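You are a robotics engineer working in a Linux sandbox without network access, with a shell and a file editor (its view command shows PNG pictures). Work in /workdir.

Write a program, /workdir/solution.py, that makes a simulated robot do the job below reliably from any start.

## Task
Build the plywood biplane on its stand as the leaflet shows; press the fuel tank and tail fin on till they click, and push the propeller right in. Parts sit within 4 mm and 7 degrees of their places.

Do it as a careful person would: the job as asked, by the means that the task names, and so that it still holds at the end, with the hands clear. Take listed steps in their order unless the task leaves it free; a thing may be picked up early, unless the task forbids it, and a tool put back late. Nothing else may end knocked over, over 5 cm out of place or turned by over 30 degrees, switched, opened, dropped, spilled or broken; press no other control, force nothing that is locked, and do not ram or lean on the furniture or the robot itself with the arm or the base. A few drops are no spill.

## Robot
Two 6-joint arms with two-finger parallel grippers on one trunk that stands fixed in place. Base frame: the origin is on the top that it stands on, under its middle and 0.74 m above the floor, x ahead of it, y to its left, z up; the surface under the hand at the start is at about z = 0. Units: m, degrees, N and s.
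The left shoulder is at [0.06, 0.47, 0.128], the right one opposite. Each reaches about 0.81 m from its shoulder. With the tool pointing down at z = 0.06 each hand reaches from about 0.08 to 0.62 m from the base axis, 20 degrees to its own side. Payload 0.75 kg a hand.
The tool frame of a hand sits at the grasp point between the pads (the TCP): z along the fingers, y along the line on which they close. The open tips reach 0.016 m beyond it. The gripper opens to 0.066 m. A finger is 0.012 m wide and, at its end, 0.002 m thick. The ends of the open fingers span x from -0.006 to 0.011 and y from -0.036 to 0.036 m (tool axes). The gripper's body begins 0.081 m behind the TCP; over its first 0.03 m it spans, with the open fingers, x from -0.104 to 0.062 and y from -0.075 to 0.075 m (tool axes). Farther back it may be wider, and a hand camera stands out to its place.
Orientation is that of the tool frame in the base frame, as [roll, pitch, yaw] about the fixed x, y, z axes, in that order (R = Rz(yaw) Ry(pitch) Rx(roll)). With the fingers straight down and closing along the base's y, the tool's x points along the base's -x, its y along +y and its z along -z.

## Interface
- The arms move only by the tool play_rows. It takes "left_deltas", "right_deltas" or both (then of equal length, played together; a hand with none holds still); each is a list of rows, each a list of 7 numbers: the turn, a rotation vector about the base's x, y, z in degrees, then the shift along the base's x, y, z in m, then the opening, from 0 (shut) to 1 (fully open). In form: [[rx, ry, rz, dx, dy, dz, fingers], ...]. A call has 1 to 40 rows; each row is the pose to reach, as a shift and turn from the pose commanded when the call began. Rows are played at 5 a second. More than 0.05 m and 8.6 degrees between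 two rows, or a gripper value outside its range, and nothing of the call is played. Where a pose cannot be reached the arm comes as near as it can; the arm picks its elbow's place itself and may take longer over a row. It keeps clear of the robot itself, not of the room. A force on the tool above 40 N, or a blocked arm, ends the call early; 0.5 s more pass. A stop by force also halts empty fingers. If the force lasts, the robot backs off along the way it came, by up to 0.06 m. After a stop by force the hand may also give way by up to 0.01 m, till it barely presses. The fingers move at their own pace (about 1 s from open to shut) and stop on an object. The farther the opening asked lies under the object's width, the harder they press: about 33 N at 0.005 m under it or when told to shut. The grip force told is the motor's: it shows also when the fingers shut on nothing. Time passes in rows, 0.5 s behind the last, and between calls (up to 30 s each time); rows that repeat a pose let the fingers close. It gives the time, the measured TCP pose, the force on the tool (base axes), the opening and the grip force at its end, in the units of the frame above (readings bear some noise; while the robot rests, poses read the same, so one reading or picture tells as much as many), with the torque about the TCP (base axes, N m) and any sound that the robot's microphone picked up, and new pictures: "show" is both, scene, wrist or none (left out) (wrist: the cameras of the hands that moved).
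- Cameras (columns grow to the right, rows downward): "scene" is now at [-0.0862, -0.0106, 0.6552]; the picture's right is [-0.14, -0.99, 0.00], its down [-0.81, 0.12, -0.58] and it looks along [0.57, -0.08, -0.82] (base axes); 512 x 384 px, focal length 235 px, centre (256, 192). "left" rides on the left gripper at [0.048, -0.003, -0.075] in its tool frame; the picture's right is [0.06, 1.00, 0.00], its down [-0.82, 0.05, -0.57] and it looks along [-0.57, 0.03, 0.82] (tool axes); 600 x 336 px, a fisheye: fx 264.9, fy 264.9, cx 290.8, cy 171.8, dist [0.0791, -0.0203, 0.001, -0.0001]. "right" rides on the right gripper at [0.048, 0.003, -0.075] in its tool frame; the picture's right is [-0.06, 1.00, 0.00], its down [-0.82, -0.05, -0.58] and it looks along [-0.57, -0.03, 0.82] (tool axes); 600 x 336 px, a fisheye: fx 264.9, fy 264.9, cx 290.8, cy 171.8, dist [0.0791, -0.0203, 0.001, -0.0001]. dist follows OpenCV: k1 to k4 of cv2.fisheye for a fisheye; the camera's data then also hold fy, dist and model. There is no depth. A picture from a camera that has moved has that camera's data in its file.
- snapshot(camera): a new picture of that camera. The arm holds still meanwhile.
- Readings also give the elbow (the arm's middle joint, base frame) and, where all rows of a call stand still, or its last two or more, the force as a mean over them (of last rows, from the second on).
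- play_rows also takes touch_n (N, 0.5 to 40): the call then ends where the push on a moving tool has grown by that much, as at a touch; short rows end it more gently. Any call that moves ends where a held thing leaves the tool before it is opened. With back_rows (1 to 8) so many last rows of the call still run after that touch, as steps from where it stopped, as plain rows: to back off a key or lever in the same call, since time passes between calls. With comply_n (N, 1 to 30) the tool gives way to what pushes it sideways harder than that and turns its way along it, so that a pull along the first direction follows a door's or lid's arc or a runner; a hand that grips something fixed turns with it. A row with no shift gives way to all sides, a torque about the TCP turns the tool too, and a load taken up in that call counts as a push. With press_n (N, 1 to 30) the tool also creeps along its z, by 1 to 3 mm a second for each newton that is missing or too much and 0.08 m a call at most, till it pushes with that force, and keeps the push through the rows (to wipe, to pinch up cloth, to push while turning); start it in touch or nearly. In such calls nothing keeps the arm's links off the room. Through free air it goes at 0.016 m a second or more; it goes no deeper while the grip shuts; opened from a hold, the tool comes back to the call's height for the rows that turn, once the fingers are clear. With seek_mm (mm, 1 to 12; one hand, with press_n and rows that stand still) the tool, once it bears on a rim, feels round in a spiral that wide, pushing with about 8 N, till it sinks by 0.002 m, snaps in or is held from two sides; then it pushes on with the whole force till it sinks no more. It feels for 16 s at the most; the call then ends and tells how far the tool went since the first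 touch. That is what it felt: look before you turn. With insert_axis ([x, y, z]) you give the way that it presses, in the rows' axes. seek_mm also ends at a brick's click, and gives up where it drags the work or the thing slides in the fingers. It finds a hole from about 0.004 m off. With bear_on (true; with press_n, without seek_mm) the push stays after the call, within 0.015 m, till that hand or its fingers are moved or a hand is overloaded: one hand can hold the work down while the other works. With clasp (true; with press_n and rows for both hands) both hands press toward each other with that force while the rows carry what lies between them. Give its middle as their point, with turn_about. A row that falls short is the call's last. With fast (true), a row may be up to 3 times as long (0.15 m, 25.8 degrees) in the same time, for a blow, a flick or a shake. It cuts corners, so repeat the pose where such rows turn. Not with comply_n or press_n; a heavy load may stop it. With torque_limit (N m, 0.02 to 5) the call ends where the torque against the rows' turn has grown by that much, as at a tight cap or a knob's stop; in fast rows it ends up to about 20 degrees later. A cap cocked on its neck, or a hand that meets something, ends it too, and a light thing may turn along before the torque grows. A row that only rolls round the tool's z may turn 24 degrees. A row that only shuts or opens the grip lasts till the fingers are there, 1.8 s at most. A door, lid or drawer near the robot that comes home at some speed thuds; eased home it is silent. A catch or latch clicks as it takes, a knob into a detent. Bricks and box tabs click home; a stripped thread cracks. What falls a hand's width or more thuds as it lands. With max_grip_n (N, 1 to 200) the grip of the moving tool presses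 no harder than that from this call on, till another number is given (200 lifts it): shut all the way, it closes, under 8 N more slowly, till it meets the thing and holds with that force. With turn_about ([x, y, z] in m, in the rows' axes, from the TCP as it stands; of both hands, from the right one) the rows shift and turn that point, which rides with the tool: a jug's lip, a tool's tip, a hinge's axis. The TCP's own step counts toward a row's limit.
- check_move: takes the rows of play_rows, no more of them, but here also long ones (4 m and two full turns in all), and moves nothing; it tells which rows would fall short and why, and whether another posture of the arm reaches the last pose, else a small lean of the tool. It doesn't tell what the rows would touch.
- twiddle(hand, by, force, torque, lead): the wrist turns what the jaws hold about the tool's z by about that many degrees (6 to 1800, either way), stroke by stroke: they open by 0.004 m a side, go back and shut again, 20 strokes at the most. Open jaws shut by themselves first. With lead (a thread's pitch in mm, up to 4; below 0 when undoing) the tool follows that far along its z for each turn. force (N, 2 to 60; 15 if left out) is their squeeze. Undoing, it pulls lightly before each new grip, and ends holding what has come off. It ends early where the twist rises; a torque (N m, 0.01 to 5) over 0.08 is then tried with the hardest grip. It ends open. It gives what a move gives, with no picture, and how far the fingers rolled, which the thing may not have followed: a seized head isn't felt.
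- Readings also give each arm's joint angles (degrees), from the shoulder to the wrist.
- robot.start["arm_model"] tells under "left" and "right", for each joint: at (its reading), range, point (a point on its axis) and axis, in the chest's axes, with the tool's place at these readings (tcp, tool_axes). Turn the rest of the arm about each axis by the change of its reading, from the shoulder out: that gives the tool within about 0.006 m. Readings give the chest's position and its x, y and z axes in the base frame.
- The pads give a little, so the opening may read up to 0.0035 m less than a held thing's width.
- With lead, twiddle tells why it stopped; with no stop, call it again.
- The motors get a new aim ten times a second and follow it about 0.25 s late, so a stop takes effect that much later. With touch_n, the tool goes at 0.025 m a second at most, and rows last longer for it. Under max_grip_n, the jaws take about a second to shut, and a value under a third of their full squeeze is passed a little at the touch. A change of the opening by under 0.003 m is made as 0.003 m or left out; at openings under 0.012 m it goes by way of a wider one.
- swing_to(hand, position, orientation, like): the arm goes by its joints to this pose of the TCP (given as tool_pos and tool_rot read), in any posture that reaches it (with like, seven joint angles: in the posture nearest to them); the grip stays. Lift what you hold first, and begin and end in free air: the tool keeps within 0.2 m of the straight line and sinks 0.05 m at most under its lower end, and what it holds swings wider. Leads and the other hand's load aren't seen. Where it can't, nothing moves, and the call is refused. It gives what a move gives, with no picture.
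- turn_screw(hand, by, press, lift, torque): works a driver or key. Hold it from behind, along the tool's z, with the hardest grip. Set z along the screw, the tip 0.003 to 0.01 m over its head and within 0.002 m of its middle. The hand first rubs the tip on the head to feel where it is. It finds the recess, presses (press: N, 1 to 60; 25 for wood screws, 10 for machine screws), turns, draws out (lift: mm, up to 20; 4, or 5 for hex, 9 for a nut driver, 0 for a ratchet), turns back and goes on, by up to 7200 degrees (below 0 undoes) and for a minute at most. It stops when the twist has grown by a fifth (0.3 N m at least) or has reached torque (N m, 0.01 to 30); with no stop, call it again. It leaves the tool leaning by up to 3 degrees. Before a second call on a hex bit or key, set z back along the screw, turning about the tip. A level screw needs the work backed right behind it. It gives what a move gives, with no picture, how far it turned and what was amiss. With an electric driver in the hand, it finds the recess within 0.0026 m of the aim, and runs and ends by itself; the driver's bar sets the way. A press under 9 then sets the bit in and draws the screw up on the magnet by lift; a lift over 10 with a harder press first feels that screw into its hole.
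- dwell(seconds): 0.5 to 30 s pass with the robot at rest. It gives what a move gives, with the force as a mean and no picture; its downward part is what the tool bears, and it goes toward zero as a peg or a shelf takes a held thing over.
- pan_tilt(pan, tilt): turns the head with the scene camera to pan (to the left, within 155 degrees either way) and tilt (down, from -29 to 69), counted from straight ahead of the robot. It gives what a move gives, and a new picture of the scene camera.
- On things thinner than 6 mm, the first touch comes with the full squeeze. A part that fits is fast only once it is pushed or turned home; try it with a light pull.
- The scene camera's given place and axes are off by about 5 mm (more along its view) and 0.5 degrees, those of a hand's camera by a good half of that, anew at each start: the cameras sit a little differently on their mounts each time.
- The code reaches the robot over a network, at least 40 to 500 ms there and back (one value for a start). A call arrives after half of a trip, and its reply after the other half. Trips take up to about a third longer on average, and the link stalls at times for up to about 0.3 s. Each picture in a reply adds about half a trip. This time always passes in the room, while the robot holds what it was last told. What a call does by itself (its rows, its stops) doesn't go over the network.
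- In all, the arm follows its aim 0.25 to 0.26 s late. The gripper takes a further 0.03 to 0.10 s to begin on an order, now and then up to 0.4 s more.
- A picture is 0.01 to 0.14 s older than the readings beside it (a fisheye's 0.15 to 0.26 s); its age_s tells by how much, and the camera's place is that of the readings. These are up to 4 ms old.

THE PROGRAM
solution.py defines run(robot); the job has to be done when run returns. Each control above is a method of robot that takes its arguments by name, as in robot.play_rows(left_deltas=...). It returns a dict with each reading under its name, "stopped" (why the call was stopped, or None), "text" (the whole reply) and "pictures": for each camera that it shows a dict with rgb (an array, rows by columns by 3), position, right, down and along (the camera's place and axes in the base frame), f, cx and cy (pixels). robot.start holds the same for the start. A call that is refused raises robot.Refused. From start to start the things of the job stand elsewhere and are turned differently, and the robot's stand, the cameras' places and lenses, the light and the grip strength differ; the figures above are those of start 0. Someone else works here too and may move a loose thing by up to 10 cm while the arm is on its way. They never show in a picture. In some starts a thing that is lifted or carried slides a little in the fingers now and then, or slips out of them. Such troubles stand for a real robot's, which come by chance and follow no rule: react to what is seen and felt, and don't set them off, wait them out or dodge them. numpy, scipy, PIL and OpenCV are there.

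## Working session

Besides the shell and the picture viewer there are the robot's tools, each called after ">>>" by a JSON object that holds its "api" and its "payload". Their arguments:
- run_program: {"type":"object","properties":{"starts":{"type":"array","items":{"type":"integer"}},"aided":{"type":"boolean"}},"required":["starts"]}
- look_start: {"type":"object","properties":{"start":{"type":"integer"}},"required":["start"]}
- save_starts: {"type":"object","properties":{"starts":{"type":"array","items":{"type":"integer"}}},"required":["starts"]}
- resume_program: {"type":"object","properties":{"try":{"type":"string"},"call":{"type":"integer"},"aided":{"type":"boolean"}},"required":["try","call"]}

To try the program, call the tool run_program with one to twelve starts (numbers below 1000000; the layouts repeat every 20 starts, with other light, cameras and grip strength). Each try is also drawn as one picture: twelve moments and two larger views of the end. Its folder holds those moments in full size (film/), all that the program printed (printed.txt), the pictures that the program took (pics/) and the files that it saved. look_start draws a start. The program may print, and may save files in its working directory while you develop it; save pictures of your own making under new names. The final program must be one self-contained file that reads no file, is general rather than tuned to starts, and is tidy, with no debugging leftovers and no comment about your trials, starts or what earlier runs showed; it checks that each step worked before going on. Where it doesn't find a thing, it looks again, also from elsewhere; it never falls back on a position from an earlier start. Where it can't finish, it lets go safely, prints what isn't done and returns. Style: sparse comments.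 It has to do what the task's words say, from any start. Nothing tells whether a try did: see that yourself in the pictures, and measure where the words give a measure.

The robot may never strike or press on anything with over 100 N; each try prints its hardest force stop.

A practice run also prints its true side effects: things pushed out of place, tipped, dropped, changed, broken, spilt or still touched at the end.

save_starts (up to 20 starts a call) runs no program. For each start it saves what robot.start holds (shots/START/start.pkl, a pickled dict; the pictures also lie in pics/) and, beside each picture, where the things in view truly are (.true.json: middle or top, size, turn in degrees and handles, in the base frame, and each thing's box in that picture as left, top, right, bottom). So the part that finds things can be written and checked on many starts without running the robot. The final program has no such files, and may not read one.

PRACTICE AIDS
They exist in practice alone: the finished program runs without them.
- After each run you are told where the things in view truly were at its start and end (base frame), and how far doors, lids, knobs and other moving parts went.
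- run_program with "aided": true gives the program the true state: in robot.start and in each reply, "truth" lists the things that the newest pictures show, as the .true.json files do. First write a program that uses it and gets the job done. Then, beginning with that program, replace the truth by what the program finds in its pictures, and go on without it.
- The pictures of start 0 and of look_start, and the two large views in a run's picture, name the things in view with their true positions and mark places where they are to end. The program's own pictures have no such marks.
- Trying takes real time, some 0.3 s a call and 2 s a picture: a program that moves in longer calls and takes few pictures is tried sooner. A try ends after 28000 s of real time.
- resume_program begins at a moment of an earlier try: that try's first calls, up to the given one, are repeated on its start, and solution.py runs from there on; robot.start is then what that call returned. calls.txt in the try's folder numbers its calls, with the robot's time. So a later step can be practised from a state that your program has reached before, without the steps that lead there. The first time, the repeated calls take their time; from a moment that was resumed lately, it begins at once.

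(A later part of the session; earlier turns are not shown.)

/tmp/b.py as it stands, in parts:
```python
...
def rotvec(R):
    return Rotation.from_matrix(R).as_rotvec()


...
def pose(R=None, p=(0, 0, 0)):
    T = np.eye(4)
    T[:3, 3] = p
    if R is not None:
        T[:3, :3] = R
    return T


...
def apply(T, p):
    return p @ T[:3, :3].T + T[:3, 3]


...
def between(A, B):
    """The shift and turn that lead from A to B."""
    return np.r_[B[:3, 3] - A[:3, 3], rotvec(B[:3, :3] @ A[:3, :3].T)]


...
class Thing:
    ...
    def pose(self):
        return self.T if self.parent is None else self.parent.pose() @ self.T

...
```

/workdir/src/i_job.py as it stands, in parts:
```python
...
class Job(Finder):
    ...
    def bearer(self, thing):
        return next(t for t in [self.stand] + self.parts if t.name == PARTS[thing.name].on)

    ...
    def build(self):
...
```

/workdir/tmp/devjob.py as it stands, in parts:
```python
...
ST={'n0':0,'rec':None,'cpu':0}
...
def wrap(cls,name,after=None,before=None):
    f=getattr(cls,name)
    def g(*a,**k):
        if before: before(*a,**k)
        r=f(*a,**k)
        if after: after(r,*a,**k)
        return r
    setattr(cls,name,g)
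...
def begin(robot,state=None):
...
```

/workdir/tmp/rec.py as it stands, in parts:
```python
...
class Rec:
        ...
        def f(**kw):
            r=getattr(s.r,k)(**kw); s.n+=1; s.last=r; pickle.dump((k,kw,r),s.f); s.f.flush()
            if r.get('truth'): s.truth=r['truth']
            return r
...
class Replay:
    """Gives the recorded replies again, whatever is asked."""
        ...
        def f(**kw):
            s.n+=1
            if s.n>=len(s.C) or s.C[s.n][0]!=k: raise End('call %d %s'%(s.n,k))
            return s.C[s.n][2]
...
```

```bash
cd /workdir && cat src/h_find.py
```

```text
from g_plan import *
# ---------------------------------------------------------------- finding things

STEPS = ['undercarriage', 'lower wing', 'fuselage', 'strut', 'strut', 'upper wing', 'tank', 'tailplane', 'fin', 'propeller']
HEAD_POSES = [(0, 55), (12, 62), (-25, 50), (25, 50)]
SIGHT = unit(np.array([-.36, 0, .93]))
ANY_WAY = [unit(np.array(v, float)) for v in itertools.product((-1, 0, 1), repeat=3) if any(v)]


def holder(name, x, y, z, yaw=0):
    return name, pose(rz(yaw * DEG), np.array([x, y, z]) * MM)


HOLDERS = {'wing board': [holder('upper wing', 0, 68, 25), holder('lower wing', 0, -5, 25), holder('tailplane', -72, -76, 25)],
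           'fuselage board': [holder('strut', 16.5, -46, 4), holder('strut', 54.5, -46, 4), holder('propeller', 90.5, -30, 33, 90),
                              holder('fuselage', -15.4, 52, 16, -90), holder('undercarriage', -66, -48, 4)]}


def upright(up):
    return rx(np.pi) if up @ Z < -.99 else turn(unit(np.cross(up, Z)) * np.arccos(min(up @ Z, 1)))


@functools.cache
def rests(name):
    """The ways up, in its own axes, in which a part can lie on a level top."""
    shape = SHAPES[name]
    points = np.random.default_rng(0).uniform(shape.lo, shape.hi, (4000, 3))
    middle = points[np.min([piece.distance(points) for piece in shape.pieces], 0) < 0].mean(0)
    hull, found = ConvexHull(shape.corners), []
    normals, heights = hull.equations[:, :3], -hull.equations @ np.r_[middle, 1]
    for k in np.argsort(heights):
        rise = heights - heights[k] * (normals @ normals[k])
        if rise.min() > -1e-5 and (rise > .012 * MM)[normals @ normals[k] < .9999].all() and all(-normals[k] @ up < .9 for up in found):
            found.append(-normals[k])
    return found


class Search:
    """Where a picture differs from what is known, and how a missing thing would explain that."""

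    def __init__(self, picture, world):
        self.picture, self.world, self.cargo = picture, world, []
        self.cost = np.minimum(picture.table[Picture.index(picture.image)], 7).astype(np.float32)
        self.update()

    def laden(self, name, T):
        return [(SHAPES[name], T)] + [(shape, T @ B) for shape, B in self.cargo]

    def update(self):
        self.view, self.known = self.picture.camera.pose(), self.world.bodies() + FEET
        (w, h), eye = self.picture.size, self.view[:3, 3]
        uv = np.stack(np.meshgrid(np.arange(1., w + 1, 3), np.arange(1., h + 1, 3)), -1)
        rays = self.picture.rays(uv).reshape(-1, 3) @ self.view[:3, :3].T
        far, body, _, material, _ = cast(self.known, eye, rays)
        self.ground = (eye + rays * far[:, None]).reshape(*uv.shape[:2], 3)
        valid = ((self.ground[..., :2] > self.world.mat[0]) & (self.ground[..., :2] < self.world.mat[1])).all(-1) & self.picture.within(uv, 0)
        low = np.array([s.hi[2] < .1 and s not in (*FINGERS, PALM) for s, _ in self.known] + [True])[body]
        valid &= (norm(self.ground, axis=-1) > .06) & (low & (far < (1.2 if self.picture.lens is None else .42))).reshape(valid.shape)

        def full(mask):
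            return np.kron(mask.reshape(valid.shape).astype(np.uint8), np.ones((3, 3), np.uint8))[:h, :w]

        usual = np.full((h, w), 7, np.float32)
        for m in np.unique(material):
            usual = np.where(cv2.dilate(full(material == m), np.ones((5, 5))), np.minimum(usual, self.cost[..., m]), usual)
        self.evidence = usual[..., None] - self.cost - .7
        # On a grey board a white thing shows by its edges alone.
        light, size = np.log(self.picture.image.mean(2) + 8), 5 if self.picture.lens is None else 15
        board = cv2.erode(full(material == GREY), np.ones((5 + size // 3,) * 2))
        busy = (abs(cv2.GaussianBlur(light, (0, 0), .8) - cv2.GaussianBlur(light, (0, 0), 1.8)) > .014) * board
        busy = cv2.morphologyEx(busy, cv2.MORPH_CLOSE, cv2.getStructuringElement(cv2.MORPH_ELLIPSE, (size, size)))
        bright = light > cv2.GaussianBlur(light * board, (0, 0), 3 * size) / (cv2.GaussianBlur(board * 1., (0, 0), 3 * size) + 1e-6) + .13
        self.evidence[..., WHITE] = np.where(board, cv2.erode(busy, np.ones((2, 2))) * (2.7 + 3 * bright) - 1, self.evidence[..., WHITE])
        self.evidence *= full(valid)[..., None]

    def blobs(self, shape):
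        main = [m for m in shape.materials if MATERIALS[m] not in ('dark', 'edge')]
        worth = (self.evidence[..., shape.materials].max(-1) > 1.5).astype(np.uint8)
        count, labels, boxes, middles = cv2.connectedComponentsWithStats(cv2.morphologyEx(worth, cv2.MORPH_CLOSE, np.ones((3, 3))))
        strength = np.maximum(self.evidence[..., main].max(-1).ravel() - 1.5, 0)
        total, mass = np.bincount(labels.ravel(), strength > 0, count), np.bincount(labels.ravel(), strength, count)
        found = []
        for k in np.argsort(-mass[1:])[:12] + 1:
            u, v = middles[k].astype(int) // 3
            point = self.ground[v, u]
            share = total[k] * (norm(point - self.view[:3, 3]) / self.picture.f) ** 2 / shape.area
            if share > .03 and point[0] < .55 and point[2] < .15:
                found.append((abs(np.log(share / .5)) - np.log(mass[k] / total[k]), point, boxes[k, :4]))
        return [f[1:] for f in sorted(found, key=lambda f: f[0])[:4]]

    def guesses(self, name, point, box, ups):
        """Slides the thing's silhouettes over one blob."""
        shape, eye, half = SHAPES[name], self.view[:3, 3], 14 if name in PARTS else 22
        ahead = unit(point - eye)
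        right = unit(np.cross(ahead, self.view[:3, 1]))
        axes = np.array([right, np.cross(ahead, right), ahead])
        pitch = shape.radius / half / (norm(point - eye) - .02)
        reach = half + int(min(max(box[2:]) / 2 / self.picture.f / pitch, 50)) + 3

        def fan(n):
            d = np.stack([*np.meshgrid(*[np.arange(-n, n + 1) * pitch] * 2), np.ones((2 * n + 1,) * 2)], -1) @ axes
            return d / norm(d, axis=-1, keepdims=True)

        wide, narrow = fan(reach), fan(half).reshape(-1, 3)
        uv = self.picture.project(wide @ self.view[:3, :3]).astype(np.float32)
        blur = max(pitch * self.picture.f * .4, .3)
        maps = {m: cv2.remap(cv2.GaussianBlur(self.evidence[..., m], (0, 0), blur), uv[..., 0], uv[..., 1], cv2.INTER_LINEAR)
                for s, _ in self.laden(name, pose()) for m in s.materials}
        found = []
        for up in ups:
            for yaw in np.arange(0, 360, 20 if shape.radius < .04 else 10):
                R = rz(yaw * DEG) @ upright(up)
                height = shape.mid @ R[2] + (point[2] - (shape.corners @ R[2]).min() if name in PARTS else 0)

                def placed(d):
                    return pose(R, eye + d * (height - eye[2]) / min(d[2], -.05) - R @ shape.mid)

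                _, body, _, material, _ = cast(self.laden(name, placed(ahead)), eye, narrow, floor=False)
                material = np.where(body >= 0, material, -1).reshape(2 * half + 1, -1)
                score = sum(cv2.matchTemplate(maps[m], (material == m).astype(np.float32), cv2.TM_CCORR) for m in maps)
                v, u = np.unravel_index(score.argmax(), score.shape)
                found.append((score[v, u] * (pitch * self.picture.f) ** 2, placed(wide[v + half, u + half])))
        return found

    def agreement(self, name, T, rays=3000):
        """The evidence under the thing's silhouette, in all and on average, and how much of it is in view."""
        own = self.laden(name, T)
        uv = self.picture.project(apply(inv(self.view) @ T, SHAPES[name].skin))
        lo, hi = np.maximum(uv.min(0), 0), np.minimum(uv.max(0), self.picture.size - 1)
        step = max(1, np.sqrt(np.prod(np.maximum(hi - lo, 0)) / rays))
        grid = np.stack(np.meshgrid(np.arange(lo[0], hi[0], step), np.arange(lo[1], hi[1], step)), -1).reshape(-1, 2).round()
        _, body, _, material, _ = cast(own + self.known, self.view[:3, 3], self.picture.rays(grid) @ self.view[:3, :3].T)
        mine = (body >= 0) & (body < len(own))
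        u, v = grid[mine].astype(int).T
        evidence = self.evidence[v, u, material[mine]].sum()
        return evidence * step ** 2, evidence / max(len(u), 1), self.picture.within(uv, 0).mean()

    def candidates(self, name, ups, hunches=()):
        shape, tried, results = SHAPES[name], [], []
        guesses = [g for point, box in self.blobs(shape) for g in self.guesses(name, point, box, ups)]
        guesses = sorted(guesses + [(self.agreement(name, T, 500)[0] * 1.3, T) for T in hunches], key=lambda g: -g[0])
        for score, T in guesses[:150]:
            corners = np.vstack([apply(B, s.corners) for s, B in self.laden(name, T)])
            if score <= max(.4 * guesses[0][0], 0) or len(tried) >= (10 if max([0] + [r[0] for r in results]) > .8 else 30):
                break
            if any(norm(corners[::2, None] - other, axis=2).min(1).max() < min(.3 * shape.radius, .025) for other in tried):
                continue
            tried.append(corners)
            free = np.array([1, 1, 1] if name in PARTS else [.02, .02, 1])
            for k in (1, .4):
                centre = apply(T, shape.mid)
                cov = spread(free[::-1].clip(None, 1)[[0, 0, 2]] * shape.radius * 70 * k, free * min(.3 / shape.radius + 2, 13) * k)
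                ray = unit(centre - self.view[:3, 3])
                cov[:3, :3] += np.outer(ray, ray) * (.012 * k * free[0]) ** 2
                fit = Fit(self.picture, self.laden(name, T), self.known, centre, cov)
                T = nudged(pose(p=centre), fit.motion) @ pose(p=-centre) @ T
                if fit.support < .25:
                    break
            results.append((fit.support, *self.agreement(name, T), T, fit))
        return results


class Finder:
    """Keeps track of the things of the job."""

    def __init__(self, rig):
        self.rig, self.world = rig, rig.world
        self.furniture = {name: self.missing(name) for name in ('stand', 'wing board', 'fuselage board', 'leaflet')}
        self.parts = [self.missing(name) for name in STEPS]
        for arm in rig.arms:
            self.world.observe(Picture(rig.robot.start['pictures'][arm.side], arm.camera))
        self.find_furniture(Picture(rig.robot.start['pictures']['scene'], rig.head))

    def missing(self, name):
        thing = Thing(self.world, name, pose(), spread(1, 1))
        thing.found = False
        return thing

    def identify(self, thing, search, ups, hunches=(), least=.55):
        """Takes the best fitting of the search's candidates for the thing, if one is good enough."""
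        search.cargo = [(p.shape, inv(thing.pose()) @ p.pose()) for p in self.parts if p.found and p.on(thing)]
        if not thing.T[:3, 3].any():
            search.cargo = [(SHAPES[name], T) for name, T in HOLDERS.get(thing.name, [])[:3]]
        found = [c for c in search.candidates(thing.name, ups, hunches)
                 if c[0] > least and c[2] > .3 and c[3] > .6 and -.015 < apply(c[4], thing.shape.corners)[:, 2].min() < .15]
        if not found:
            return False
        *_, T, fit = max(found, key=lambda c: c[0] ** 2 * c[1])
        thing.reset(T, spread(30, 20) if thing in self.parts else spread(np.array([30, 30, .1]), np.array([.1, .1, 10])))
        thing.found = thing.seen = True
        G = self.world.relation(thing, search.picture.camera, thing.centre())
        self.world.constrain(G, np.zeros(6), np.linalg.inv(fit.information / 4 + np.linalg.inv(spread(15, 10))))
        search.update()
        return True

    def fill(self, board):
        """Supposes that the parts which are still missing are in the board's holders."""
        supposed = []
        for name, T in HOLDERS.get(board.name, []):
            thing = next((p for p in self.parts if p.name == name and not p.found), None)
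            if thing and gap([(thing.shape, board.pose() @ T)], [b for p in self.parts for b in p.bodies()], MM) >= MM:
                thing.reset(T, spread(np.array([1, 1, .4]), np.array([.5, .5, .8])), board)
                thing.found = True
                supposed.append(thing)
        return supposed

    def find_furniture(self, picture):
        lost = [t for t in self.furniture.values() if not t.seen and (t.name != 'leaflet' or not t.found)]
        before = [(t.found, t.T) for t in lost]
        for thing in lost:
            thing.found = False
        search = Search(picture, self.world) if lost else None
        for thing, (found, T) in zip(lost, before):
            if thing.name == 'leaflet':
                self.identify(thing, search, [], [pose(rz(a * DEG), (x, y, 0)) for x in np.arange(.47, .67, .03)
                                                  for y in np.arange(-.24, .25, .04) for a in (-105, -90, -75)])
            elif self.identify(thing, search, [Z], [T] * found):
                if not found and self.fill(thing):
                    search.update()
            else:
                thing.found = found

    def survey(self):
        rig = self.rig
        for pan, tilt in HEAD_POSES:
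            self.clear_view()
            self.find_furniture(rig.look_round(pan, tilt))
            if all(t.found for t in self.furniture.values()):
                break
        # The wall on the left leaves a margin beside the boards.
        rig.wall = max([rig.wall] + [apply(T, s.corners)[:, 1].max() + .13 for name in HOLDERS for s, T in self.furniture[name].bodies()])
        self.world.mat[:, 1] = rig.wall - 1.2, rig.wall - .02
        for name in ('fuselage board', 'wing board', 'stand'):
            board = self.furniture[name]
            if not board.found:
                raise Trouble('the %s is not to be seen' % name)
            held = [p for p in self.parts if p.parent is board]
            self.inspect(board, *held, distance=.25)
            if not board.seen:
                self.look_over()
                self.inspect(board, *held, distance=.25)
            for part in held:
                part.found = part.seen
        for part in self.parts:
            if not part.found:
                self.search(part)

    def clear_view(self):
        for arm in self.rig.arms:
            self.rig.park(arm)

    def viewpoint(self, points, distance, arms, visited, thing, side):
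        """An arm, and a pose from which its camera has a good view of the points."""
        rig, options, centre = self.rig, [], points.mean(0)
        for arm in arms:
            eye = arm.camera.T[:3, 3]
            for yaw, lean in itertools.product(range(0, 360, 15), (0, 15, 30, 45)):
                R = rz(yaw * DEG) @ DOWN @ ry(-lean * DEG)
                T = pose(R, centre - R @ (eye + SIGHT * distance))
                cost = strain(arm, [T]) * .7 + abs(lean - 15) / 40 + norm(ik(arm.side, T) - arm.q) * .3 + 4 * (R @ SIGHT) @ side
                options.append((cost + sum(3 * np.exp(-(norm(apply(T, eye) - v) / distance * 1.5) ** 2) for v in visited), arm, T))
        best, others = (np.inf, None, None), self.world.bodies(thing, *rig.arms)
        for cost, arm, T in sorted(options, key=lambda o: o[0]):
            if cost >= best[0]:
                break
            eye = apply(T, arm.camera.T[:3, 3])
            far = norm(points - eye, axis=1)
            cost += 4 * (cast(others, eye, (points - eye) / far[:, None])[0] < far - 3 * MM).mean()
            if cost < best[0] and rig.room(arm, ik(arm.side, T), others + (thing.bodies() if thing else []), .021, WIDEST) > .02:
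                best = cost, arm, T
        if best[1] is None and distance > .26:
            raise Trouble('no place to look from')
        return best[1:] if best[1] else self.viewpoint(points, distance + .04, arms, visited, thing, side)

    def go_and_see(self, points, distance, visited, thing=None, side=0 * Z):
        rig = self.rig
        arm, T = self.viewpoint(points, distance, [a for a in rig.arms if not a.held], visited, thing, side)
        rig.park(rig.other(arm))
        rig.travel(arm, T)
        rig.fingers(arm, WIDEST)
        visited.append(arm.camera.pose()[:3, 3])
        return arm

    def inspect(self, thing, *others, distance=.17, visited=None, side=0 * Z):
        """Looks closely at a thing where it is thought to be, if possible from the given side."""
        arm = self.go_and_see(apply(thing.pose(), thing.shape.skin[::5]), distance, [] if visited is None else visited, thing, side)
        return self.rig.look(arm, thing, *others)

    def rest(self, thing):
        """A loose part touches what is under it."""
        points = apply(thing.pose(), thing.shape.corners)
        under = [b for t in self.furniture.values() for b in t.bodies()]
        height = np.min([points[:, 2]] + [s.pieces[0].distance(apply(inv(T), points)) for s, T in under], 0)
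        if abs(height.min()) < 8 * MM:
            G = about(-points[height.argmin()])[2:3] @ thing.jacobian()
            self.world.constrain(G, -height.min(keepdims=True), np.eye(1) * (.7 * MM) ** 2)
            up = max((thing.pose()[:3, :3] @ up for up in rests(thing.name)), key=lambda up: up[2])
            if up[2] > np.cos(10 * DEG) and gap(thing.bodies(), self.world.bodies(thing), 3 * MM) > 2 * MM:
                self.world.constrain(thing.jacobian()[3:5], np.cross(up, Z)[:2], np.eye(2) * (.7 * DEG) ** 2)

    def recognise(self, thing, picture, visited):
        """Searches a close picture for a part, and confirms it from another side."""
        search = Search(picture, self.world)
        if not (self.identify(thing, search, rests(thing.name), least=.7) or self.identify(thing, search, ANY_WAY, least=.5)):
            return False
        self.rest(thing)
        for _ in range(3):
            picture = self.inspect(thing, distance=.11 + thing.shape.radius, visited=visited)
            if thing.seen and thing.fit.support > .65:
                self.rest(thing)
                return True
            thing.found = False
            if not self.identify(thing, Search(picture, self.world), rests(thing.name) + ANY_WAY, [thing.pose()], .5):
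                break
        thing.found = False
        return False

    def look_over(self):
        self.clear_view()
        for pan, tilt in HEAD_POSES:
            self.find_furniture(self.rig.look_round(pan, tilt))
            if all(t.seen for t in self.furniture.values() if t.name != 'leaflet'):
                break

    def locate(self, thing):
        """Looks for a part where it was, then there again if what it lay on has been moved, then all over."""
        for _ in range(thing.found * (1 + (thing.parent is not None))):
            self.inspect(thing)
            if thing.seen:
                return
            if thing.parent is not None:
                self.look_over()
        self.search(thing)

    def search(self, thing):
        """Finds a part: where the head sees something of its colour, or else by going over the table."""
        last, visited = thing.centre() if thing.T[:3, 3].any() else self.furniture['wing board'].centre(), []
        thing.found = False
        for pan, tilt in HEAD_POSES[:2]:
            self.clear_view()
            picture = self.rig.look_round(pan, tilt)
            self.find_furniture(picture)
            for point, _ in Search(picture, self.world).blobs(thing.shape)[:3]:
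                if self.search_at(thing, point, visited):
                    return
        for point in sorted(np.array(list(itertools.product((.12, .27, .42), np.arange(-.52, .5, .165), [0]))), key=lambda p: norm(p - last)):
            if self.search_at(thing, point, visited):
                return
        raise Trouble('the %s is not to be found' % thing.name)

    def search_at(self, thing, point, visited):
        try:
            arm = self.go_and_see(np.array([point + .01 * Z]), .21, visited)
            return self.recognise(thing, self.rig.look(arm), visited)
        except Trouble:
            thing.found = False
            return False
```

```bash
cd /workdir && cat tmp/devjob.py tmp/ev.sh tmp/ll.sh tmp/v.py tmp/ed.py tmp/rec.py; W=130 bash tmp/ev.sh 031_start41
```

```text
import sys,os,traceback,time,pickle; sys.path[:0]=['/workdir/src','/workdir/tmp']
from dev import *
import i_job
from i_job import *
from rec import *
LOG=open('log.txt','w',buffering=1); os.makedirs('ov',exist_ok=True)
ST={'n0':0,'rec':None,'cpu':0}
def say(*a):
    r=ST['rec']; print('%d'%(ST['n0']+r.n),'%.0f'%getattr(r,'last',r.start).get('t',0),*a,file=LOG)
def wrap(cls,name,after=None,before=None):
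    f=getattr(cls,name)
    def g(*a,**k):
        if before: before(*a,**k)
        r=f(*a,**k)
        if after: after(r,*a,**k)
        return r
    setattr(cls,name,g)
def overlay(pic,rig,focus):
    t=time.process_time(); n=ST['n0']+ST['rec'].n
    im=draw(pic,rig.world,1.5,things=[t for t in rig.world.things if t.fit is not None or t in focus])
    cv2.putText(im,str(n),(200,20),0,.6,(0,255,255),2); cv2.imwrite('ov/%d.jpg'%n,im); ST['cpu']+=time.process_time()-t
    say('  look',' '.join('%s%s:%.2f/%d'%('*'*(t in focus),t.name[:5],t.fit.support,t.fit.count) for t in rig.world.things if t.fit is not None and (t.fit.count or t in focus)))
wrap(Rig,'look',lambda r,rig,arm,*focus:overlay(r,rig,focus))
wrap(Rig,'look_round',lambda r,rig,*a:overlay(r,rig,()))
def called(r,rig,control,**k):
    e=extra(r) if control!='snapshot' else ''
    if r.get('stopped') or 'heard' in e or 'reach' in e or 'click' in e: say('  !!',control,e[:300])
wrap(Rig,'call',called)
wrap(Finder,'identify',lambda r,s,t,*a,**k:say(' identify',t.name,r,(t.centre()*1e3).round(0),t.pose()[2,:3].round(2)))
wrap(Planner,'plan',lambda r,s,*a:say(' plan',s.thing.name,'%.1f'%r[0],'bold'*(s.rig.boldness>0),[(a.side,round(g.width*1e3),(apply(g.T,PAD)*1e3).round().tolist(),g.T[:3,2].round(1).tolist()) for a,g,_ in r[1] or []]))
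wrap(Job,'take',lambda r,s,arm,t,g:say(' took',t.name,'w %.1f'%(arm.width*1e3),(between(g.T,inv(t.T))*[1e3,1e3,1e3,57,57,57]).round(1)))
def fl(r,s,*a):
    M=inv(s.job.goal(s.thing)@tilted(s.part,s.corner,s.stage[3]))@s.thing.pose()
    say('   stage',s.stage.round(1),'read',s.read.round(1),'seen',r.round(1),'rot',(rotvec(M[:3,:3])/DEG).round(1),'S',(s.job.stand.pose()[:2,3]*1e3).round(1))
wrap(Fitting,'look',fl,lambda s,*a:setattr(s,'read',s.place()))
def err(job,t): 
    M=inv(job.stand.pose()@t.place)@t.pose(); return np.r_[(apply(M,t.shape.mid)-t.shape.mid)*1e3,rotvec(M[:3,:3])/DEG].round(1)
def save(job,tag):
    rob=job.rig.robot; job.rig.robot=None; n=ST['n0']+ST['rec'].n
    pickle.dump((n,job),open('state_%s.pkl'%tag,'wb')); job.rig.robot=rob; say('saved',tag,'call',ST['rec'].n)
def begin(robot,state=None):
    ST['rec']=robot=Rec(robot)
    if state is None: return Job(robot)
    ST['n0'],job=pickle.load(open('/workdir/runs/'+state,'rb')); job.rig.robot=robot
    for t in job.world.things: t.shape=SHAPES.get(t.name)
    job.rig.__dict__.setdefault('clicks',0); job.rig.__dict__.setdefault('boldness',0); job.__dict__.setdefault('tried',[])
    for t in job.parts: t.__dict__.setdefault('clicks',0); t.__dict__.setdefault('stuck',False)
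    _,job.lower_wing,job.fuselage,*job.struts,job.upper_wing,job.tank,_,job.fin,job.propeller=job.parts; job.attempt=0
    job.propeller.place=PARTS['propeller'].place.copy(); job.rig.wall=max(job.rig.wall,.565)
    for a in job.rig.arms:
        a.adrift=True; a.command=a.tool; a.joints=list(robot.start[a.side+'_joint angles'])
    for t in job.done:
        if t.parent is not job.bearer(t): t.attach(job.bearer(t))
    return job
def auto(robot,*states):
    def far(s):
        job=pickle.load(open('/workdir/runs/'+s,'rb'))[1]; return sum(norm(a.tool[:3,3]-robot.start[a.side+'_tool_pos']) for a in job.rig.arms)
    return begin(robot,min(states,key=far))
def resumed(robot,run,k,n,step=None):
    """State k of a run, replayed up to its call n; then the real robot takes over."""
    R=Replay(run); job=begin(R,'%s/state_%s.pkl'%(run,k)); R.n=ST['n0']; R.C=R.C[:n+1]; F={}
    wrap(Fitting,'__init__',lambda r,s,*a:F.update(f=s))
    cmd={}
    wrap(Rig,'play',lambda r,rig,arm,*a,**k:cmd.update({arm:arm.command}))
    try: (step or (lambda j:j.fit(j.parts[k])))(job)
    except End: pass
    ST['n0']=n; ST['rec']=job.rig.robot=Rec(robot); return job,F.get('f')
def side_view(rig,b,point,azs,dists=(.16,.19,.22),elevs=(10,20,30)):
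    obst=rig.world.bodies(b); C=[]
    for az,roll,up,elev,dist in itertools.product(azs,(0,180),(-15,0,15),elevs,dists):
        d=rz(az*DEG)@ry(elev*DEG)@X; d2=rz(az*DEG)@ry((elev+up)*DEG)@X; right=unit(np.cross(d2,Z)); R=np.c_[right,np.cross(d2,right),d2]@rz(roll*DEG)
        Tt=pose(R,point-d*dist)@inv(b.camera.T); q=ik(b.side,Tt)
        if reachable(q) and rig.room(b,q,obst,.03,partner=rig.other(b).q)>.014: C.append((.2*abs(q[3])+.2*abs(q[5])+abs(up)*.01+elev*.03+dist*20,(az,elev,dist),Tt))
    c=min(C,key=lambda c:c[0]); rig.travel(b,c[2]); return c[1]
def tru(job,names=('lower wing','fuselage','wing strut','upper wing')):
    T=ST['rec'].truth or []
    return ' '.join('%s z%s t%d'%(t['name'][:3],[round(z*1e3) for z in t['foot_top_z']],t['tilt']) for n in names for t in T if t['name']==n)
def errs(job,P): return ' '.join('%s%s'%(p.name[:2],err(job,p)[[0,2,4,5]]) for p in P)
def named(cls,name):
    wrap(cls,name,before=lambda s,*a,**k:say(' >',name,*[getattr(x,'name',x) for x in a]))
for n in('recover','put_down','press','search','look_over','move_aside','drag','centre_tail','reseat'): named(Job,n)
wrap(Fitting,'withdraw',lambda r,s:say(' > withdraw',s.thing.name,'' if r else 'STUCK'))
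wrap(Job,'audit',lambda r,s,t:say(' audit' if t in s.done else ' > AUDIT FAILED',t.name,err(s,t)))
wrap(Finder,'inspect',lambda r,s,t,*a,**k:t is s.stand and len(s.done)==10 and say('  offsets',' '.join('%s%s'%(p.name[:2],(s.offset(p)*1e3).round(1)) for p in s.done[4:])))
wrap(Job,'misfit',lambda r,s,t:ST.update(mis=r))
wrap(Finder,'inspect',lambda r,s,t,*a,**k:t.name in PARTS and t.parent is s.bearer(t) and say('   misfit',t.name,(np.array(s.misfit(t))*[1e3,1e3,57,57]).round(1)))
_T=Trouble.__init__
def _ti(s,*a): Exception.__init__(s,*a); ST['rec'] and say(' TROUBLE',*a)
Trouble.__init__=_ti
wrap(Job,'fit',lambda r,s,t:(say('DONE',t.name,err(s,t),'clicks',s.rig.clicks),save(s,len(s.done))))
def stop(r,s,t):
    if ST['last']<10 and len(s.done)>=ST['last']: raise End
wrap(Job,'fit',stop); ST['last']=10
def main(job,first=0,last=10):
    i_job.print=lambda *a:isinstance(a[0],Trouble) or say(' TROUBLE other',traceback.format_exc()[-700:])
    try:
        if not job.done and not ST['n0']: job.persist(lambda _:job.survey(),job.parts[0],3); ST['S0']=job.stand.pose(); save(job,0)
        ST["last"]=last; job.build()
    except End: pass
    except Exception: say(traceback.format_exc()); print(traceback.format_exc()[-200:])
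    job.wind_up()
    say('END',len(job.done),' '.join('%s%s'%(p.name[:2],err(job,p)[:3]) for p in job.done))
    say('cpu',time.process_time(),ST['cpu']); print('done',len(job.done))
# events only: ev.sh RUNPREFIX [from] [to]
for r in $(ls -d /workdir/runs/$1 2>/dev/null || ls -d /workdir/runs/$1*); do echo "== $r"; awk -v a=${2:-0} -v b=${3:-99999} '($1+0>=a && $1+0<=b)' $r/log.txt | grep -E 'DONE|TROUBLE| > |!!' | sed -E 's/ +/ /g; s/\[ /[/g; s/ \]/]/g; s/^([0-9]+) 0 /\1 /; s/ clicks 0//' | awk '{k=$0; sub(/^[0-9]+ [0-9]* ?/,"",k); if(c[k]++<2) print}' | cut -c1-${W:-150}; done
awk -v a=$2 -v b=$3 '($1+0>=a && $1+0<=b)' /workdir/runs/$1/log.txt | grep -v saved | sed -E 's/ +/ /g; s/\[ /[/g; s/ \]/]/g; s/^([0-9]+) 0 /\1 /; s/read \[[^]]*\] //; s/ wing :[^ ]*//; s/ (fin|tank|prope|tailp|strut|under):[^ ]*//g' | cut -c1-${W:-140}
# tile overlays: v.py RUN n n n ... [cCOLS] [sSCALE]
import os,sys,cv2,numpy as np,glob; sys.path.insert(0,'/workdir/tmp')
from dev import tile
run=sorted(glob.glob('/workdir/runs/'+sys.argv[1]+'*'))[0] if not sys.argv[1].startswith('/') else sys.argv[1]; A=sys.argv[2:]
A=[a if not a.isdigit() else str(min((int(f[:-4]) for f in os.listdir(run+'/ov')),key=lambda n:abs(n-int(a)+.1))) for a in A]
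o={a[0]:a[1:] for a in A if not a[0].isdigit()}; sc=float(o.get('s',.7)); ims=[cv2.imread(f'{run}/ov/{a}.jpg') for a in A if a[0].isdigit()]
if 'z' in o: x,y,w,h=map(int,o['z'].split(',')); ims=[i[y:y+h,x:x+w] for i in ims]
tile([cv2.resize(i,None,fx=sc,fy=sc,interpolation=cv2.INTER_AREA if sc<1 else cv2.INTER_CUBIC) for i in ims],int(o.get('c',2)),'/workdir/tmp/o.png')
def sub(f,a,b,n=1):
    f='/workdir/src/'+f if '/' not in f else f
    s=open(f).read(); assert s.count(a)==n,(f,a,s.count(a)); open(f,'w').write(s.replace(a,b))
import pickle, time, atexit
class Rec:
    """Records all calls and replies (dev only)."""
    def __init__(s,robot): s.r=robot; s.start=robot.start; s.Refused=robot.Refused; s.f=open('calls.pkl','wb'); pickle.dump(('start',{},robot.start),s.f); s.n=0; s.last=robot.start; s.truth=robot.start.get('truth')
    def __getattr__(s,k):
        def f(**kw):
            r=getattr(s.r,k)(**kw); s.n+=1; s.last=r; pickle.dump((k,kw,r),s.f); s.f.flush()
            if r.get('truth'): s.truth=r['truth']
            return r
        return f
def load(run):
    f=open(f'/workdir/runs/{run}/calls.pkl','rb'); out=[]
    while True:
        try: out.append(pickle.load(f))
        except EOFError: return out
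def extra(r): return ' | '.join(l for l in r['text'].split('\n') if not l.startswith(('left_','right_','chest','head','t:','left joints','right joints')))
class End(BaseException): pass
class Replay:
    """Gives the recorded replies again, whatever is asked."""
    class Refused(Exception): pass
    def __init__(s,run): s.C=load(run); s.start=s.C[0][2]; s.n=0
    def __getattr__(s,k):
        def f(**kw):
            s.n+=1
            if s.n>=len(s.C) or s.C[s.n][0]!=k: raise End('call %d %s'%(s.n,k))
            return s.C[s.n][2]
        return f
== /workdir/runs/031_start41
12 > search fuselage
19 > search tank
25 > search fin
62 DONE undercarriage [0.1 -0.1 -0.1 0. -0. -0.1]
74 166 !! play_rows stopped in row 6 (left hand): the held thing left the tool; the commanded pose is now the measured one
74 166 TROUBLE a move ended early: stopped in row 6 (left hand): the held thing left the tool; the commanded pose is now the measu
74 166 > recover lower wing
75 167 > search lower wing
130 DONE lower wing [-0.4 -0. 0.3 -0. 0.1 -0.6]
160 DONE fuselage [-0.3 -0.8 0.1 0.4 0.1 0.5]
193 DONE strut [-0.2 1.1 -0.2 0.3 -0.1 0.7]
225 TROUBLE the strut is not where it should be
225 > recover strut
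227 485 > look_over
230 > put_down right
237 > search strut
268 > drag strut
279 640 !! play_rows stops so far: 1, the hardest at 40 N | stopped in row 3 (right hand): the force on the tool passed its limit 
279 640 TROUBLE a move ended early: stopped in row 3 (right hand): the force on the tool passed its limit at 40 N (the readings ar
279 640 > recover strut
282 645 > search strut
312 > drag strut
343 TROUBLE no way to pick the strut up
376 TROUBLE no way to pick the strut up
427 TROUBLE giving up on the strut
```

```bash
cd /workdir && W=170 bash tmp/ll.sh 031_start41 193 345; python3 tmp/v.py 031_start41 215 219 222 225 s.7 c2
```

```text
193 look *stand:1.00/22 fusel:0.97/134 *lower:0.77/195 fusel:0.94/174 *strut:0.95/79 upper:0.68/50
193 DONE strut [-0.2 1.1 -0.2 0.3 -0.1 0.7] clicks 0
193 audit strut [-0.2 1.1 -0.2 0.3 -0.1 0.7]
196 look stand:1.00/12 fusel:0.98/319 *strut:0.94/70
196 plan strut 4.0 [('right', 36, [0.0, 0.0, 52.0], [-0.5, 0.0, -0.9])]
199 look *stand:0.97/81 fusel:0.98/139 lower:0.86/19 fusel:0.86/61 *strut:0.96/144
201 look *stand:0.93/81 fusel:0.99/136 lower:0.89/16 fusel:0.83/68 *strut:0.98/172
204 443 took strut w 35.0 [-0.1 -0. -0.3 0.1 -0.3 0.]
206 look *stand:1.00/51 fusel:0.95/116 lower:0.78/18 fusel:0.85/53 *strut:0.98/231
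206 plan strut 3.8 [('right', 36, [-1.0, 0.0, 51.0], [-0.5, -0.0, -0.9])]
208 look *lower:0.70/44 *strut:0.89/231 upper:0.71/45
208 stage [-2.6 2.6 14. 1. 0. 0. 0.] seen [-3.9 7.4 24.] rot [-1.1 -3.1 -0.8] S [323.3 67.]
210 look *lower:0.73/66 *strut:0.91/233 upper:0.70/68
210 stage [-2.6 2.6 14. 1. 0. 0. 0.] seen [-2.1 1.5 8.8] rot [-1.3 -2.4 0.1] S [323.3 67.]
212 look *lower:0.78/62 *strut:0.86/230 upper:0.70/62
212 stage [-2.6 2.6 4. 1. 0. 0. 0.] seen [-0.7 1.9 1.9] rot [-1.1 -2.6 0.5] S [323.3 67.]
214 look *lower:0.74/69 *strut:0.90/231 upper:0.67/65
214 stage [-2.6 2.6 4. 1. 0. 0. 0.] seen [-3.3 3.4 7.1] rot [-1. -2.1 -0.2] S [323.3 66.9]
217 look *stand:0.00/0 *lower:0.86/17 fusel:0.91/104 *strut:0.86/90
217 stage [0.6 -0.6 -2.5 1. 0.2 -0.2 -2.] seen [0.6 -0.2 -9.8] rot [-1.9 2.1 -0.3] S [322.1 66.2]
219 look *stand:1.00/29 *lower:0.92/42 *strut:0.87/205 upper:0.69/45
219 stage [0.3 -0.1 -10.3 0. 0.1 -0.1 -2.] seen [1.4 -0.2 -4.8] rot [-0.5 6.7 0.1] S [323.5 66.8]
221 look *stand:1.00/40 *lower:0.94/49 *strut:0.86/202 upper:0.69/46
221 stage [0. 0. -6. 0. -0. -0. -2.5] seen [1.8 -0.2 -4.5] rot [-0.9 10.2 -0.] S [322.7 65.2]
223 look *stand:0.67/42 *lower:0.92/48 fusel:0.14/57 *strut:0.84/189 upper:0.71/48
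223 stage [0. 0. -6. 0. -0. -0. -4.] seen [0.3 -0.1 -4.1] rot [-2.1 14.6 -0.4] S [320.2 56.]
225 look *stand:0.82/54 *lower:0.00/0 fusel:0.86/399 *strut:0.00/0 upper:0.69/60
225 TROUBLE the strut is not where it should be
225 > recover strut
227 485 > look_over
229 491 look stand:0.97/27 fusel:0.97/55 lower:0.96/29 fusel:0.65/36 upper:0.95/40
230 look stand:0.93/82 fusel:0.95/110 *strut:0.15/208
230 > put_down right
230 plan strut 1.6 [('left', 6, [0.0, 0.0, 32.0], [0.0, 0.5, -0.9])]
230 plan strut 1.4 [('left', 36, [0.0, 0.0, 52.0], [0.5, 0.0, -0.9])]
230 plan strut 1.2 [('left', 6, [0.0, 0.0, 32.0], [0.0, 0.5, -0.9])]
230 plan strut 1.3 [('left', 36, [0.0, 0.0, 52.0], [0.5, 0.0, -0.9])]
230 plan strut 1.8 [('left', 6, [0.0, 0.0, 32.0], [0.0, 0.7, -0.7])]
230 plan strut 1.3 [('left', 6, [0.0, 0.0, 32.0], [0.0, -0.5, -0.9])]
230 plan strut 3.3 [('right', 36, [0.0, 0.0, 52.0], [-0.5, 0.0, -0.9])]
230 plan strut 3.0 [('left', 36, [0.0, 0.0, 52.0], [0.7, 0.0, -0.7])]
230 plan strut 2.0 [('left', 36, [0.0, 0.0, 52.0], [0.7, 0.0, -0.7])]
230 plan strut 1.8 [('left', 6, [0.0, 0.0, 32.0], [0.0, 0.7, -0.7])]
237 look stand:0.85/100 fusel:0.98/222 lower:0.39/38 fusel:0.33/82 *strut:0.20/165
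237 > search strut
239 515 look stand:0.96/31 fusel:0.98/53 lower:0.97/29 fusel:0.72/36 upper:0.94/41
242 look upper:0.70/238
242 identify strut False [183. -217. 33.] [0.27 0.01 0.96]
242 identify strut False [183. -217. 33.] [0.27 0.01 0.96]
244 look upper:0.69/91
244 identify strut False [183. -217. 33.] [0.27 0.01 0.96]
244 identify strut False [183. -217. 33.] [0.27 0.01 0.96]
246 look stand:0.88/86 fusel:0.93/14 lower:0.38/24 fusel:0.80/77 upper:0.64/202
246 identify strut False [183. -217. 33.] [0.27 0.01 0.96]
246 identify strut False [183. -217. 33.] [0.27 0.01 0.96]
248 540 look stand:0.88/34 fusel:0.98/58 lower:0.96/28 fusel:0.69/34 upper:0.92/37
250 look upper:0.60/210
250 identify strut False [183. -217. 33.] [0.27 0.01 0.96]
250 identify strut True [345. 393. 44.] [-0.52 -0.56 0.65]
252 look *strut:0.17/119 upper:0.66/261
252 identify strut False [345. 392. 45.] [-0.52 -0.56 0.64]
254 look stand:0.95/29 fusel:0.78/17 upper:0.84/158
254 identify strut False [345. 392. 45.] [-0.52 -0.56 0.64]
254 identify strut True [338. 410. 21.] [-0.63 0.49 -0.6]
256 look stand:0.91/65 *strut:0.16/130 upper:0.81/240
256 identify strut False [337. 413. 27.] [-0.62 0.54 -0.56]
259 look stand:0.87/97 fusel:0.99/195 lower:0.30/35 fusel:0.49/80
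259 identify strut True [179. -220. 4.] [-1. 0.01 -0.]
262 look fusel:0.99/95 *strut:0.04/175
262 identify strut True [132. -256. 3.] [-1. -0.01 -0.]
265 look fusel:1.00/39 *strut:0.09/177
265 identify strut True [109. -275. 4.] [-1. -0. 0.01]
268 look fusel:1.00/66 *strut:0.89/159
268 > drag strut
272 look fusel:1.00/38 *strut:0.97/149
274 look *strut:0.94/184
279 640 !! play_rows stops so far: 1, the hardest at 40 N | stopped in row 3 (right hand): the force on the tool passed its limit at 40 N (the readings are from after the
279 640 TROUBLE a move ended early: stopped in row 3 (right hand): the force on the tool passed its limit at 40 N (the readings are from after the stop); the commanded po
279 640 > recover strut
282 645 > search strut
284 650 look stand:0.91/31 fusel:0.97/54 lower:0.99/28 fusel:0.71/35 upper:0.92/40
286 look stand:0.56/20 upper:0.65/302
286 identify strut False [109. -274. 3.] [-1. -0.01 -0.]
286 identify strut False [109. -274. 3.] [-1. -0.01 -0.]
288 look upper:0.80/169
288 identify strut False [109. -274. 3.] [-1. -0.01 -0.]
288 identify strut False [109. -274. 3.] [-1. -0.01 -0.]
290 look stand:0.91/60 fusel:0.98/19 lower:0.27/23 fusel:0.80/66 upper:0.67/138
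290 identify strut False [109. -274. 3.] [-1. -0.01 -0.]
290 identify strut False [109. -274. 3.] [-1. -0.01 -0.]
292 675 look stand:0.90/35 fusel:0.97/59 lower:0.94/30 fusel:0.64/36 upper:0.93/36
294 look upper:0.66/175
294 identify strut False [109. -274. 3.] [-1. -0.01 -0.]
294 identify strut True [323. 408. 34.] [-0.64 0.74 0.21]
296 look *strut:0.11/160 upper:0.74/133
296 identify strut False [324. 406. 37.] [-0.64 0.74 0.21]
298 look upper:0.70/116
298 identify strut False [324. 406. 37.] [-0.64 0.74 0.21]
298 identify strut True [336. 401. 35.] [-0.85 0.53 -0.03]
300 look *strut:0.23/194 upper:0.73/182
300 identify strut False [344. 407. 31.] [-0.85 0.53 -0.05]
302 look upper:0.67/204
302 identify strut False [344. 407. 31.] [-0.85 0.53 -0.05]
302 identify strut False [344. 407. 31.] [-0.85 0.53 -0.05]
306 look fusel:0.94/89
306 identify strut False [344. 407. 31.] [-0.85 0.53 -0.05]
306 identify strut False [344. 407. 31.] [-0.85 0.53 -0.05]
309 look fusel:0.98/114
309 identify strut True [111. -269. 3.] [-1. -0.01 -0.01]
312 look fusel:1.00/12 *strut:0.90/186
312 > drag strut
315 look fusel:1.00/38 *strut:0.96/148
317 look *strut:0.94/185
325 look stand:0.88/91 fusel:0.98/146 lower:0.42/34 fusel:0.58/68
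325 identify strut True [112. -263. 5.] [-1. 0. -0.]
327 look *strut:0.86/192
327 > drag strut
330 look fusel:0.98/41 *strut:0.96/152
332 look *strut:0.93/186
341 look stand:0.88/93 fusel:0.98/150 lower:0.36/32 fusel:0.63/72
341 identify strut True [113. -257. 5.] [-1. 0. -0.01]
343 look *strut:0.88/192
343 TROUBLE no way to pick the strut up
343 > recover strut
```

View /workdir/tmp/o.png

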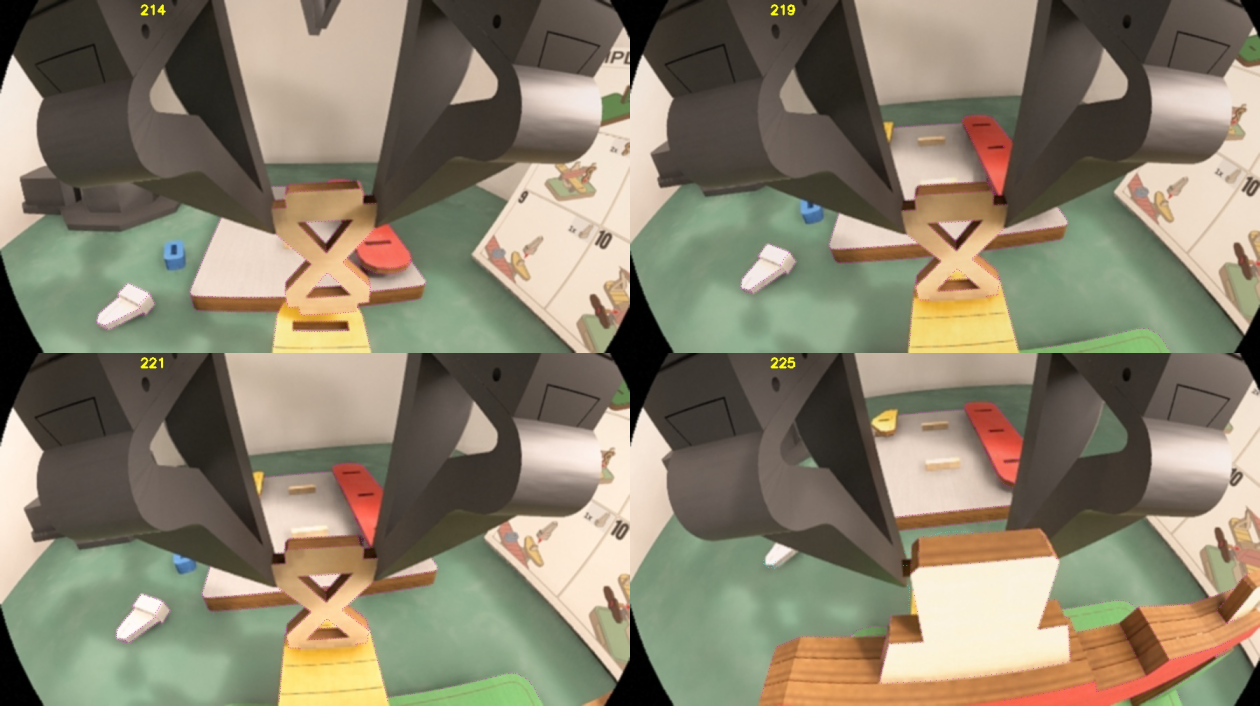

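```bash
cd /workdir && cat > tmp/t24.py <<'E'
import sys,os; sys.path[:0]=['/workdir/src','/workdir/tmp']
os.makedirs('/tmp/rp',exist_ok=True); os.chdir('/tmp/rp')
from devjob import *
run,k,n=sys.argv[1],int(sys.argv[2]),int(sys.argv[3])
R=Replay(run); job=begin(R,'%s/state_%s.pkl'%(run,k)); R.n=ST['n0']; R.C=R.C[:n+1]
for a in job.rig.arms: a.adrift=False
def fl2(r,s,*a):
    S=inv(job.stand.pose()); f=lambda T:np.r_[T[:3,3]*1e3,rotvec(T[:3,:3])/DEG].round(1)
    print(R.n,'stage',s.stage.round(1)); print('   part',f(S@s.thing.pose()),'bearer',f(S@job.bearer(s.thing).pose()),'fus',f(S@job.fuselage.pose()))
    print('   tool',(apply(S@s.arm.pose(),PAD)*1e3).round(1),(S@s.arm.pose())[:3,2].round(2),'inhand',(between(s.arm.grip.T,inv(s.thing.T))*[1e3,1e3,1e3,57,57,57]).round(1), 'stand',(job.stand.pose()[:2,3]*1e3).round(1))
wrap(Fitting,'look',fl2)
try: job.build()
except End as e: print(e)
E
export OMP_NUM_THREADS=1; python3 tmp/t24.py 031_start41 4 226; python3 tmp/v.py 031_start41 217 223 229 230 s.7 c2
```

```text
208 stage [-2.6  2.6 14.   1.   0.   0.   0. ]
   part [-81.7 -19.7  91.3   4.7   7.    0.1] bearer [  0.  -25.7  59.9  -0.    0.1   0.9] fus [ 0.4  3.  66.2  0.2  0.2 -0.8]
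   tool [-75.2 -24.1 143.7] [-0.61  0.06 -0.79] inhand [ 0.1  0.   1.  -0.   0.5  0.6] stand [323.3  67. ]
210 stage [-2.6  2.6 14.   1.   0.   0.   0. ]
   part [-80.  -25.6  76.2   4.6   7.7   1. ] bearer [  0.  -25.7  59.9   0.    0.1   1. ] fus [ 0.4  3.  66.2  0.2  0.2 -0.8]
   tool [-72.9 -29.8 128.5] [-0.62  0.05 -0.79] inhand [ 0.1  0.   0.9 -0.1  0.4  0.5] stand [323.3  67. ]
212 stage [-2.6  2.6  4.   1.   0.   0.   0. ]
   part [-78.7 -25.2  69.3   4.9   7.5   1.4] bearer [  0.  -25.7  59.9   0.    0.    1. ] fus [ 0.4  3.  66.2  0.2  0.2 -0.8]
   tool [-71.8 -29.6 121.6] [-0.61  0.05 -0.79] inhand [ 0.1  0.   1.  -0.1  0.4  0.3] stand [323.3  67. ]
214 stage [-2.6  2.6  4.   1.   0.   0.   0. ]
   part [-81.1 -23.8  74.6   5.    8.    0.7] bearer [  0.  -25.7  59.9   0.    0.1   1. ] fus [ 0.4  3.  66.2  0.2  0.2 -0.8]
   tool [-73.7 -28.3 126.8] [-0.62  0.06 -0.78] inhand [ 0.1  0.   0.9 -0.1  0.4  0.3] stand [323.3  66.9]
217 stage [ 0.6 -0.6 -2.5  1.   0.2 -0.2 -2. ]
   part [-78.7 -27.3  53.6   4.7   8.8   0.7] bearer [ -1.7 -26.4  60.3   0.7  -3.2   0.5] fus [-1.8  2.2 67.5  0.6 -3.1  0.4]
   tool [-70.5 -31.6 105.8] [-0.61  0.06 -0.79] inhand [-0.2  0.1  1.1 -0.1 -1.1  0.3] stand [322.1  66.2]
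219 stage [  0.3  -0.1 -10.3   0.    0.1  -0.1  -2. ]
   part [-76.  -28.5  53.1   1.1   0.2   1.1] bearer [  0.3 -27.1  60.4   1.7  -6.5   0.9] fus [-1.3  2.3 67.1  0.5 -2.3  0.4]
   tool [-75.9 -29.5 106.1] [-0.42  0.   -0.91] inhand [-1.1  0.1  1.2 -0.3 -5.1  0.1] stand [323.5  66.8]
221 stage [ 0.   0.  -6.   0.  -0.  -0.  -2.5]
   part [-76.2 -27.4  52.6   0.1   2.7   0.4] bearer [ -0.5 -26.7  60.6   1.   -7.4   0.4] fus [-1.6  2.5 66.7  0.3 -2.4  0.1]
   tool [-73.7 -27.5 105.4] [-0.41 -0.01 -0.91] inhand [-1.9  0.1  1.1 -0.5 -8.4  0.3] stand [322.7  65.2]
223 stage [ 0.  0. -6.  0. -0. -0. -4.]
   part [-75.7 -26.9  51.    0.2   5.2  -0.6] bearer [  1.2 -27.4  61.6   2.2  -9.5  -0.4] fus [-1.2  2.5 66.6  0.3 -1.8  0.1]
   tool [-70.6 -27.1 103.7] [-0.35  0.   -0.94] inhand [ -3.    0.1   1.2  -0.4 -14.6  -0.1] stand [320.2  56. ]
the strut is not where it should be
call 227 play_rows
```

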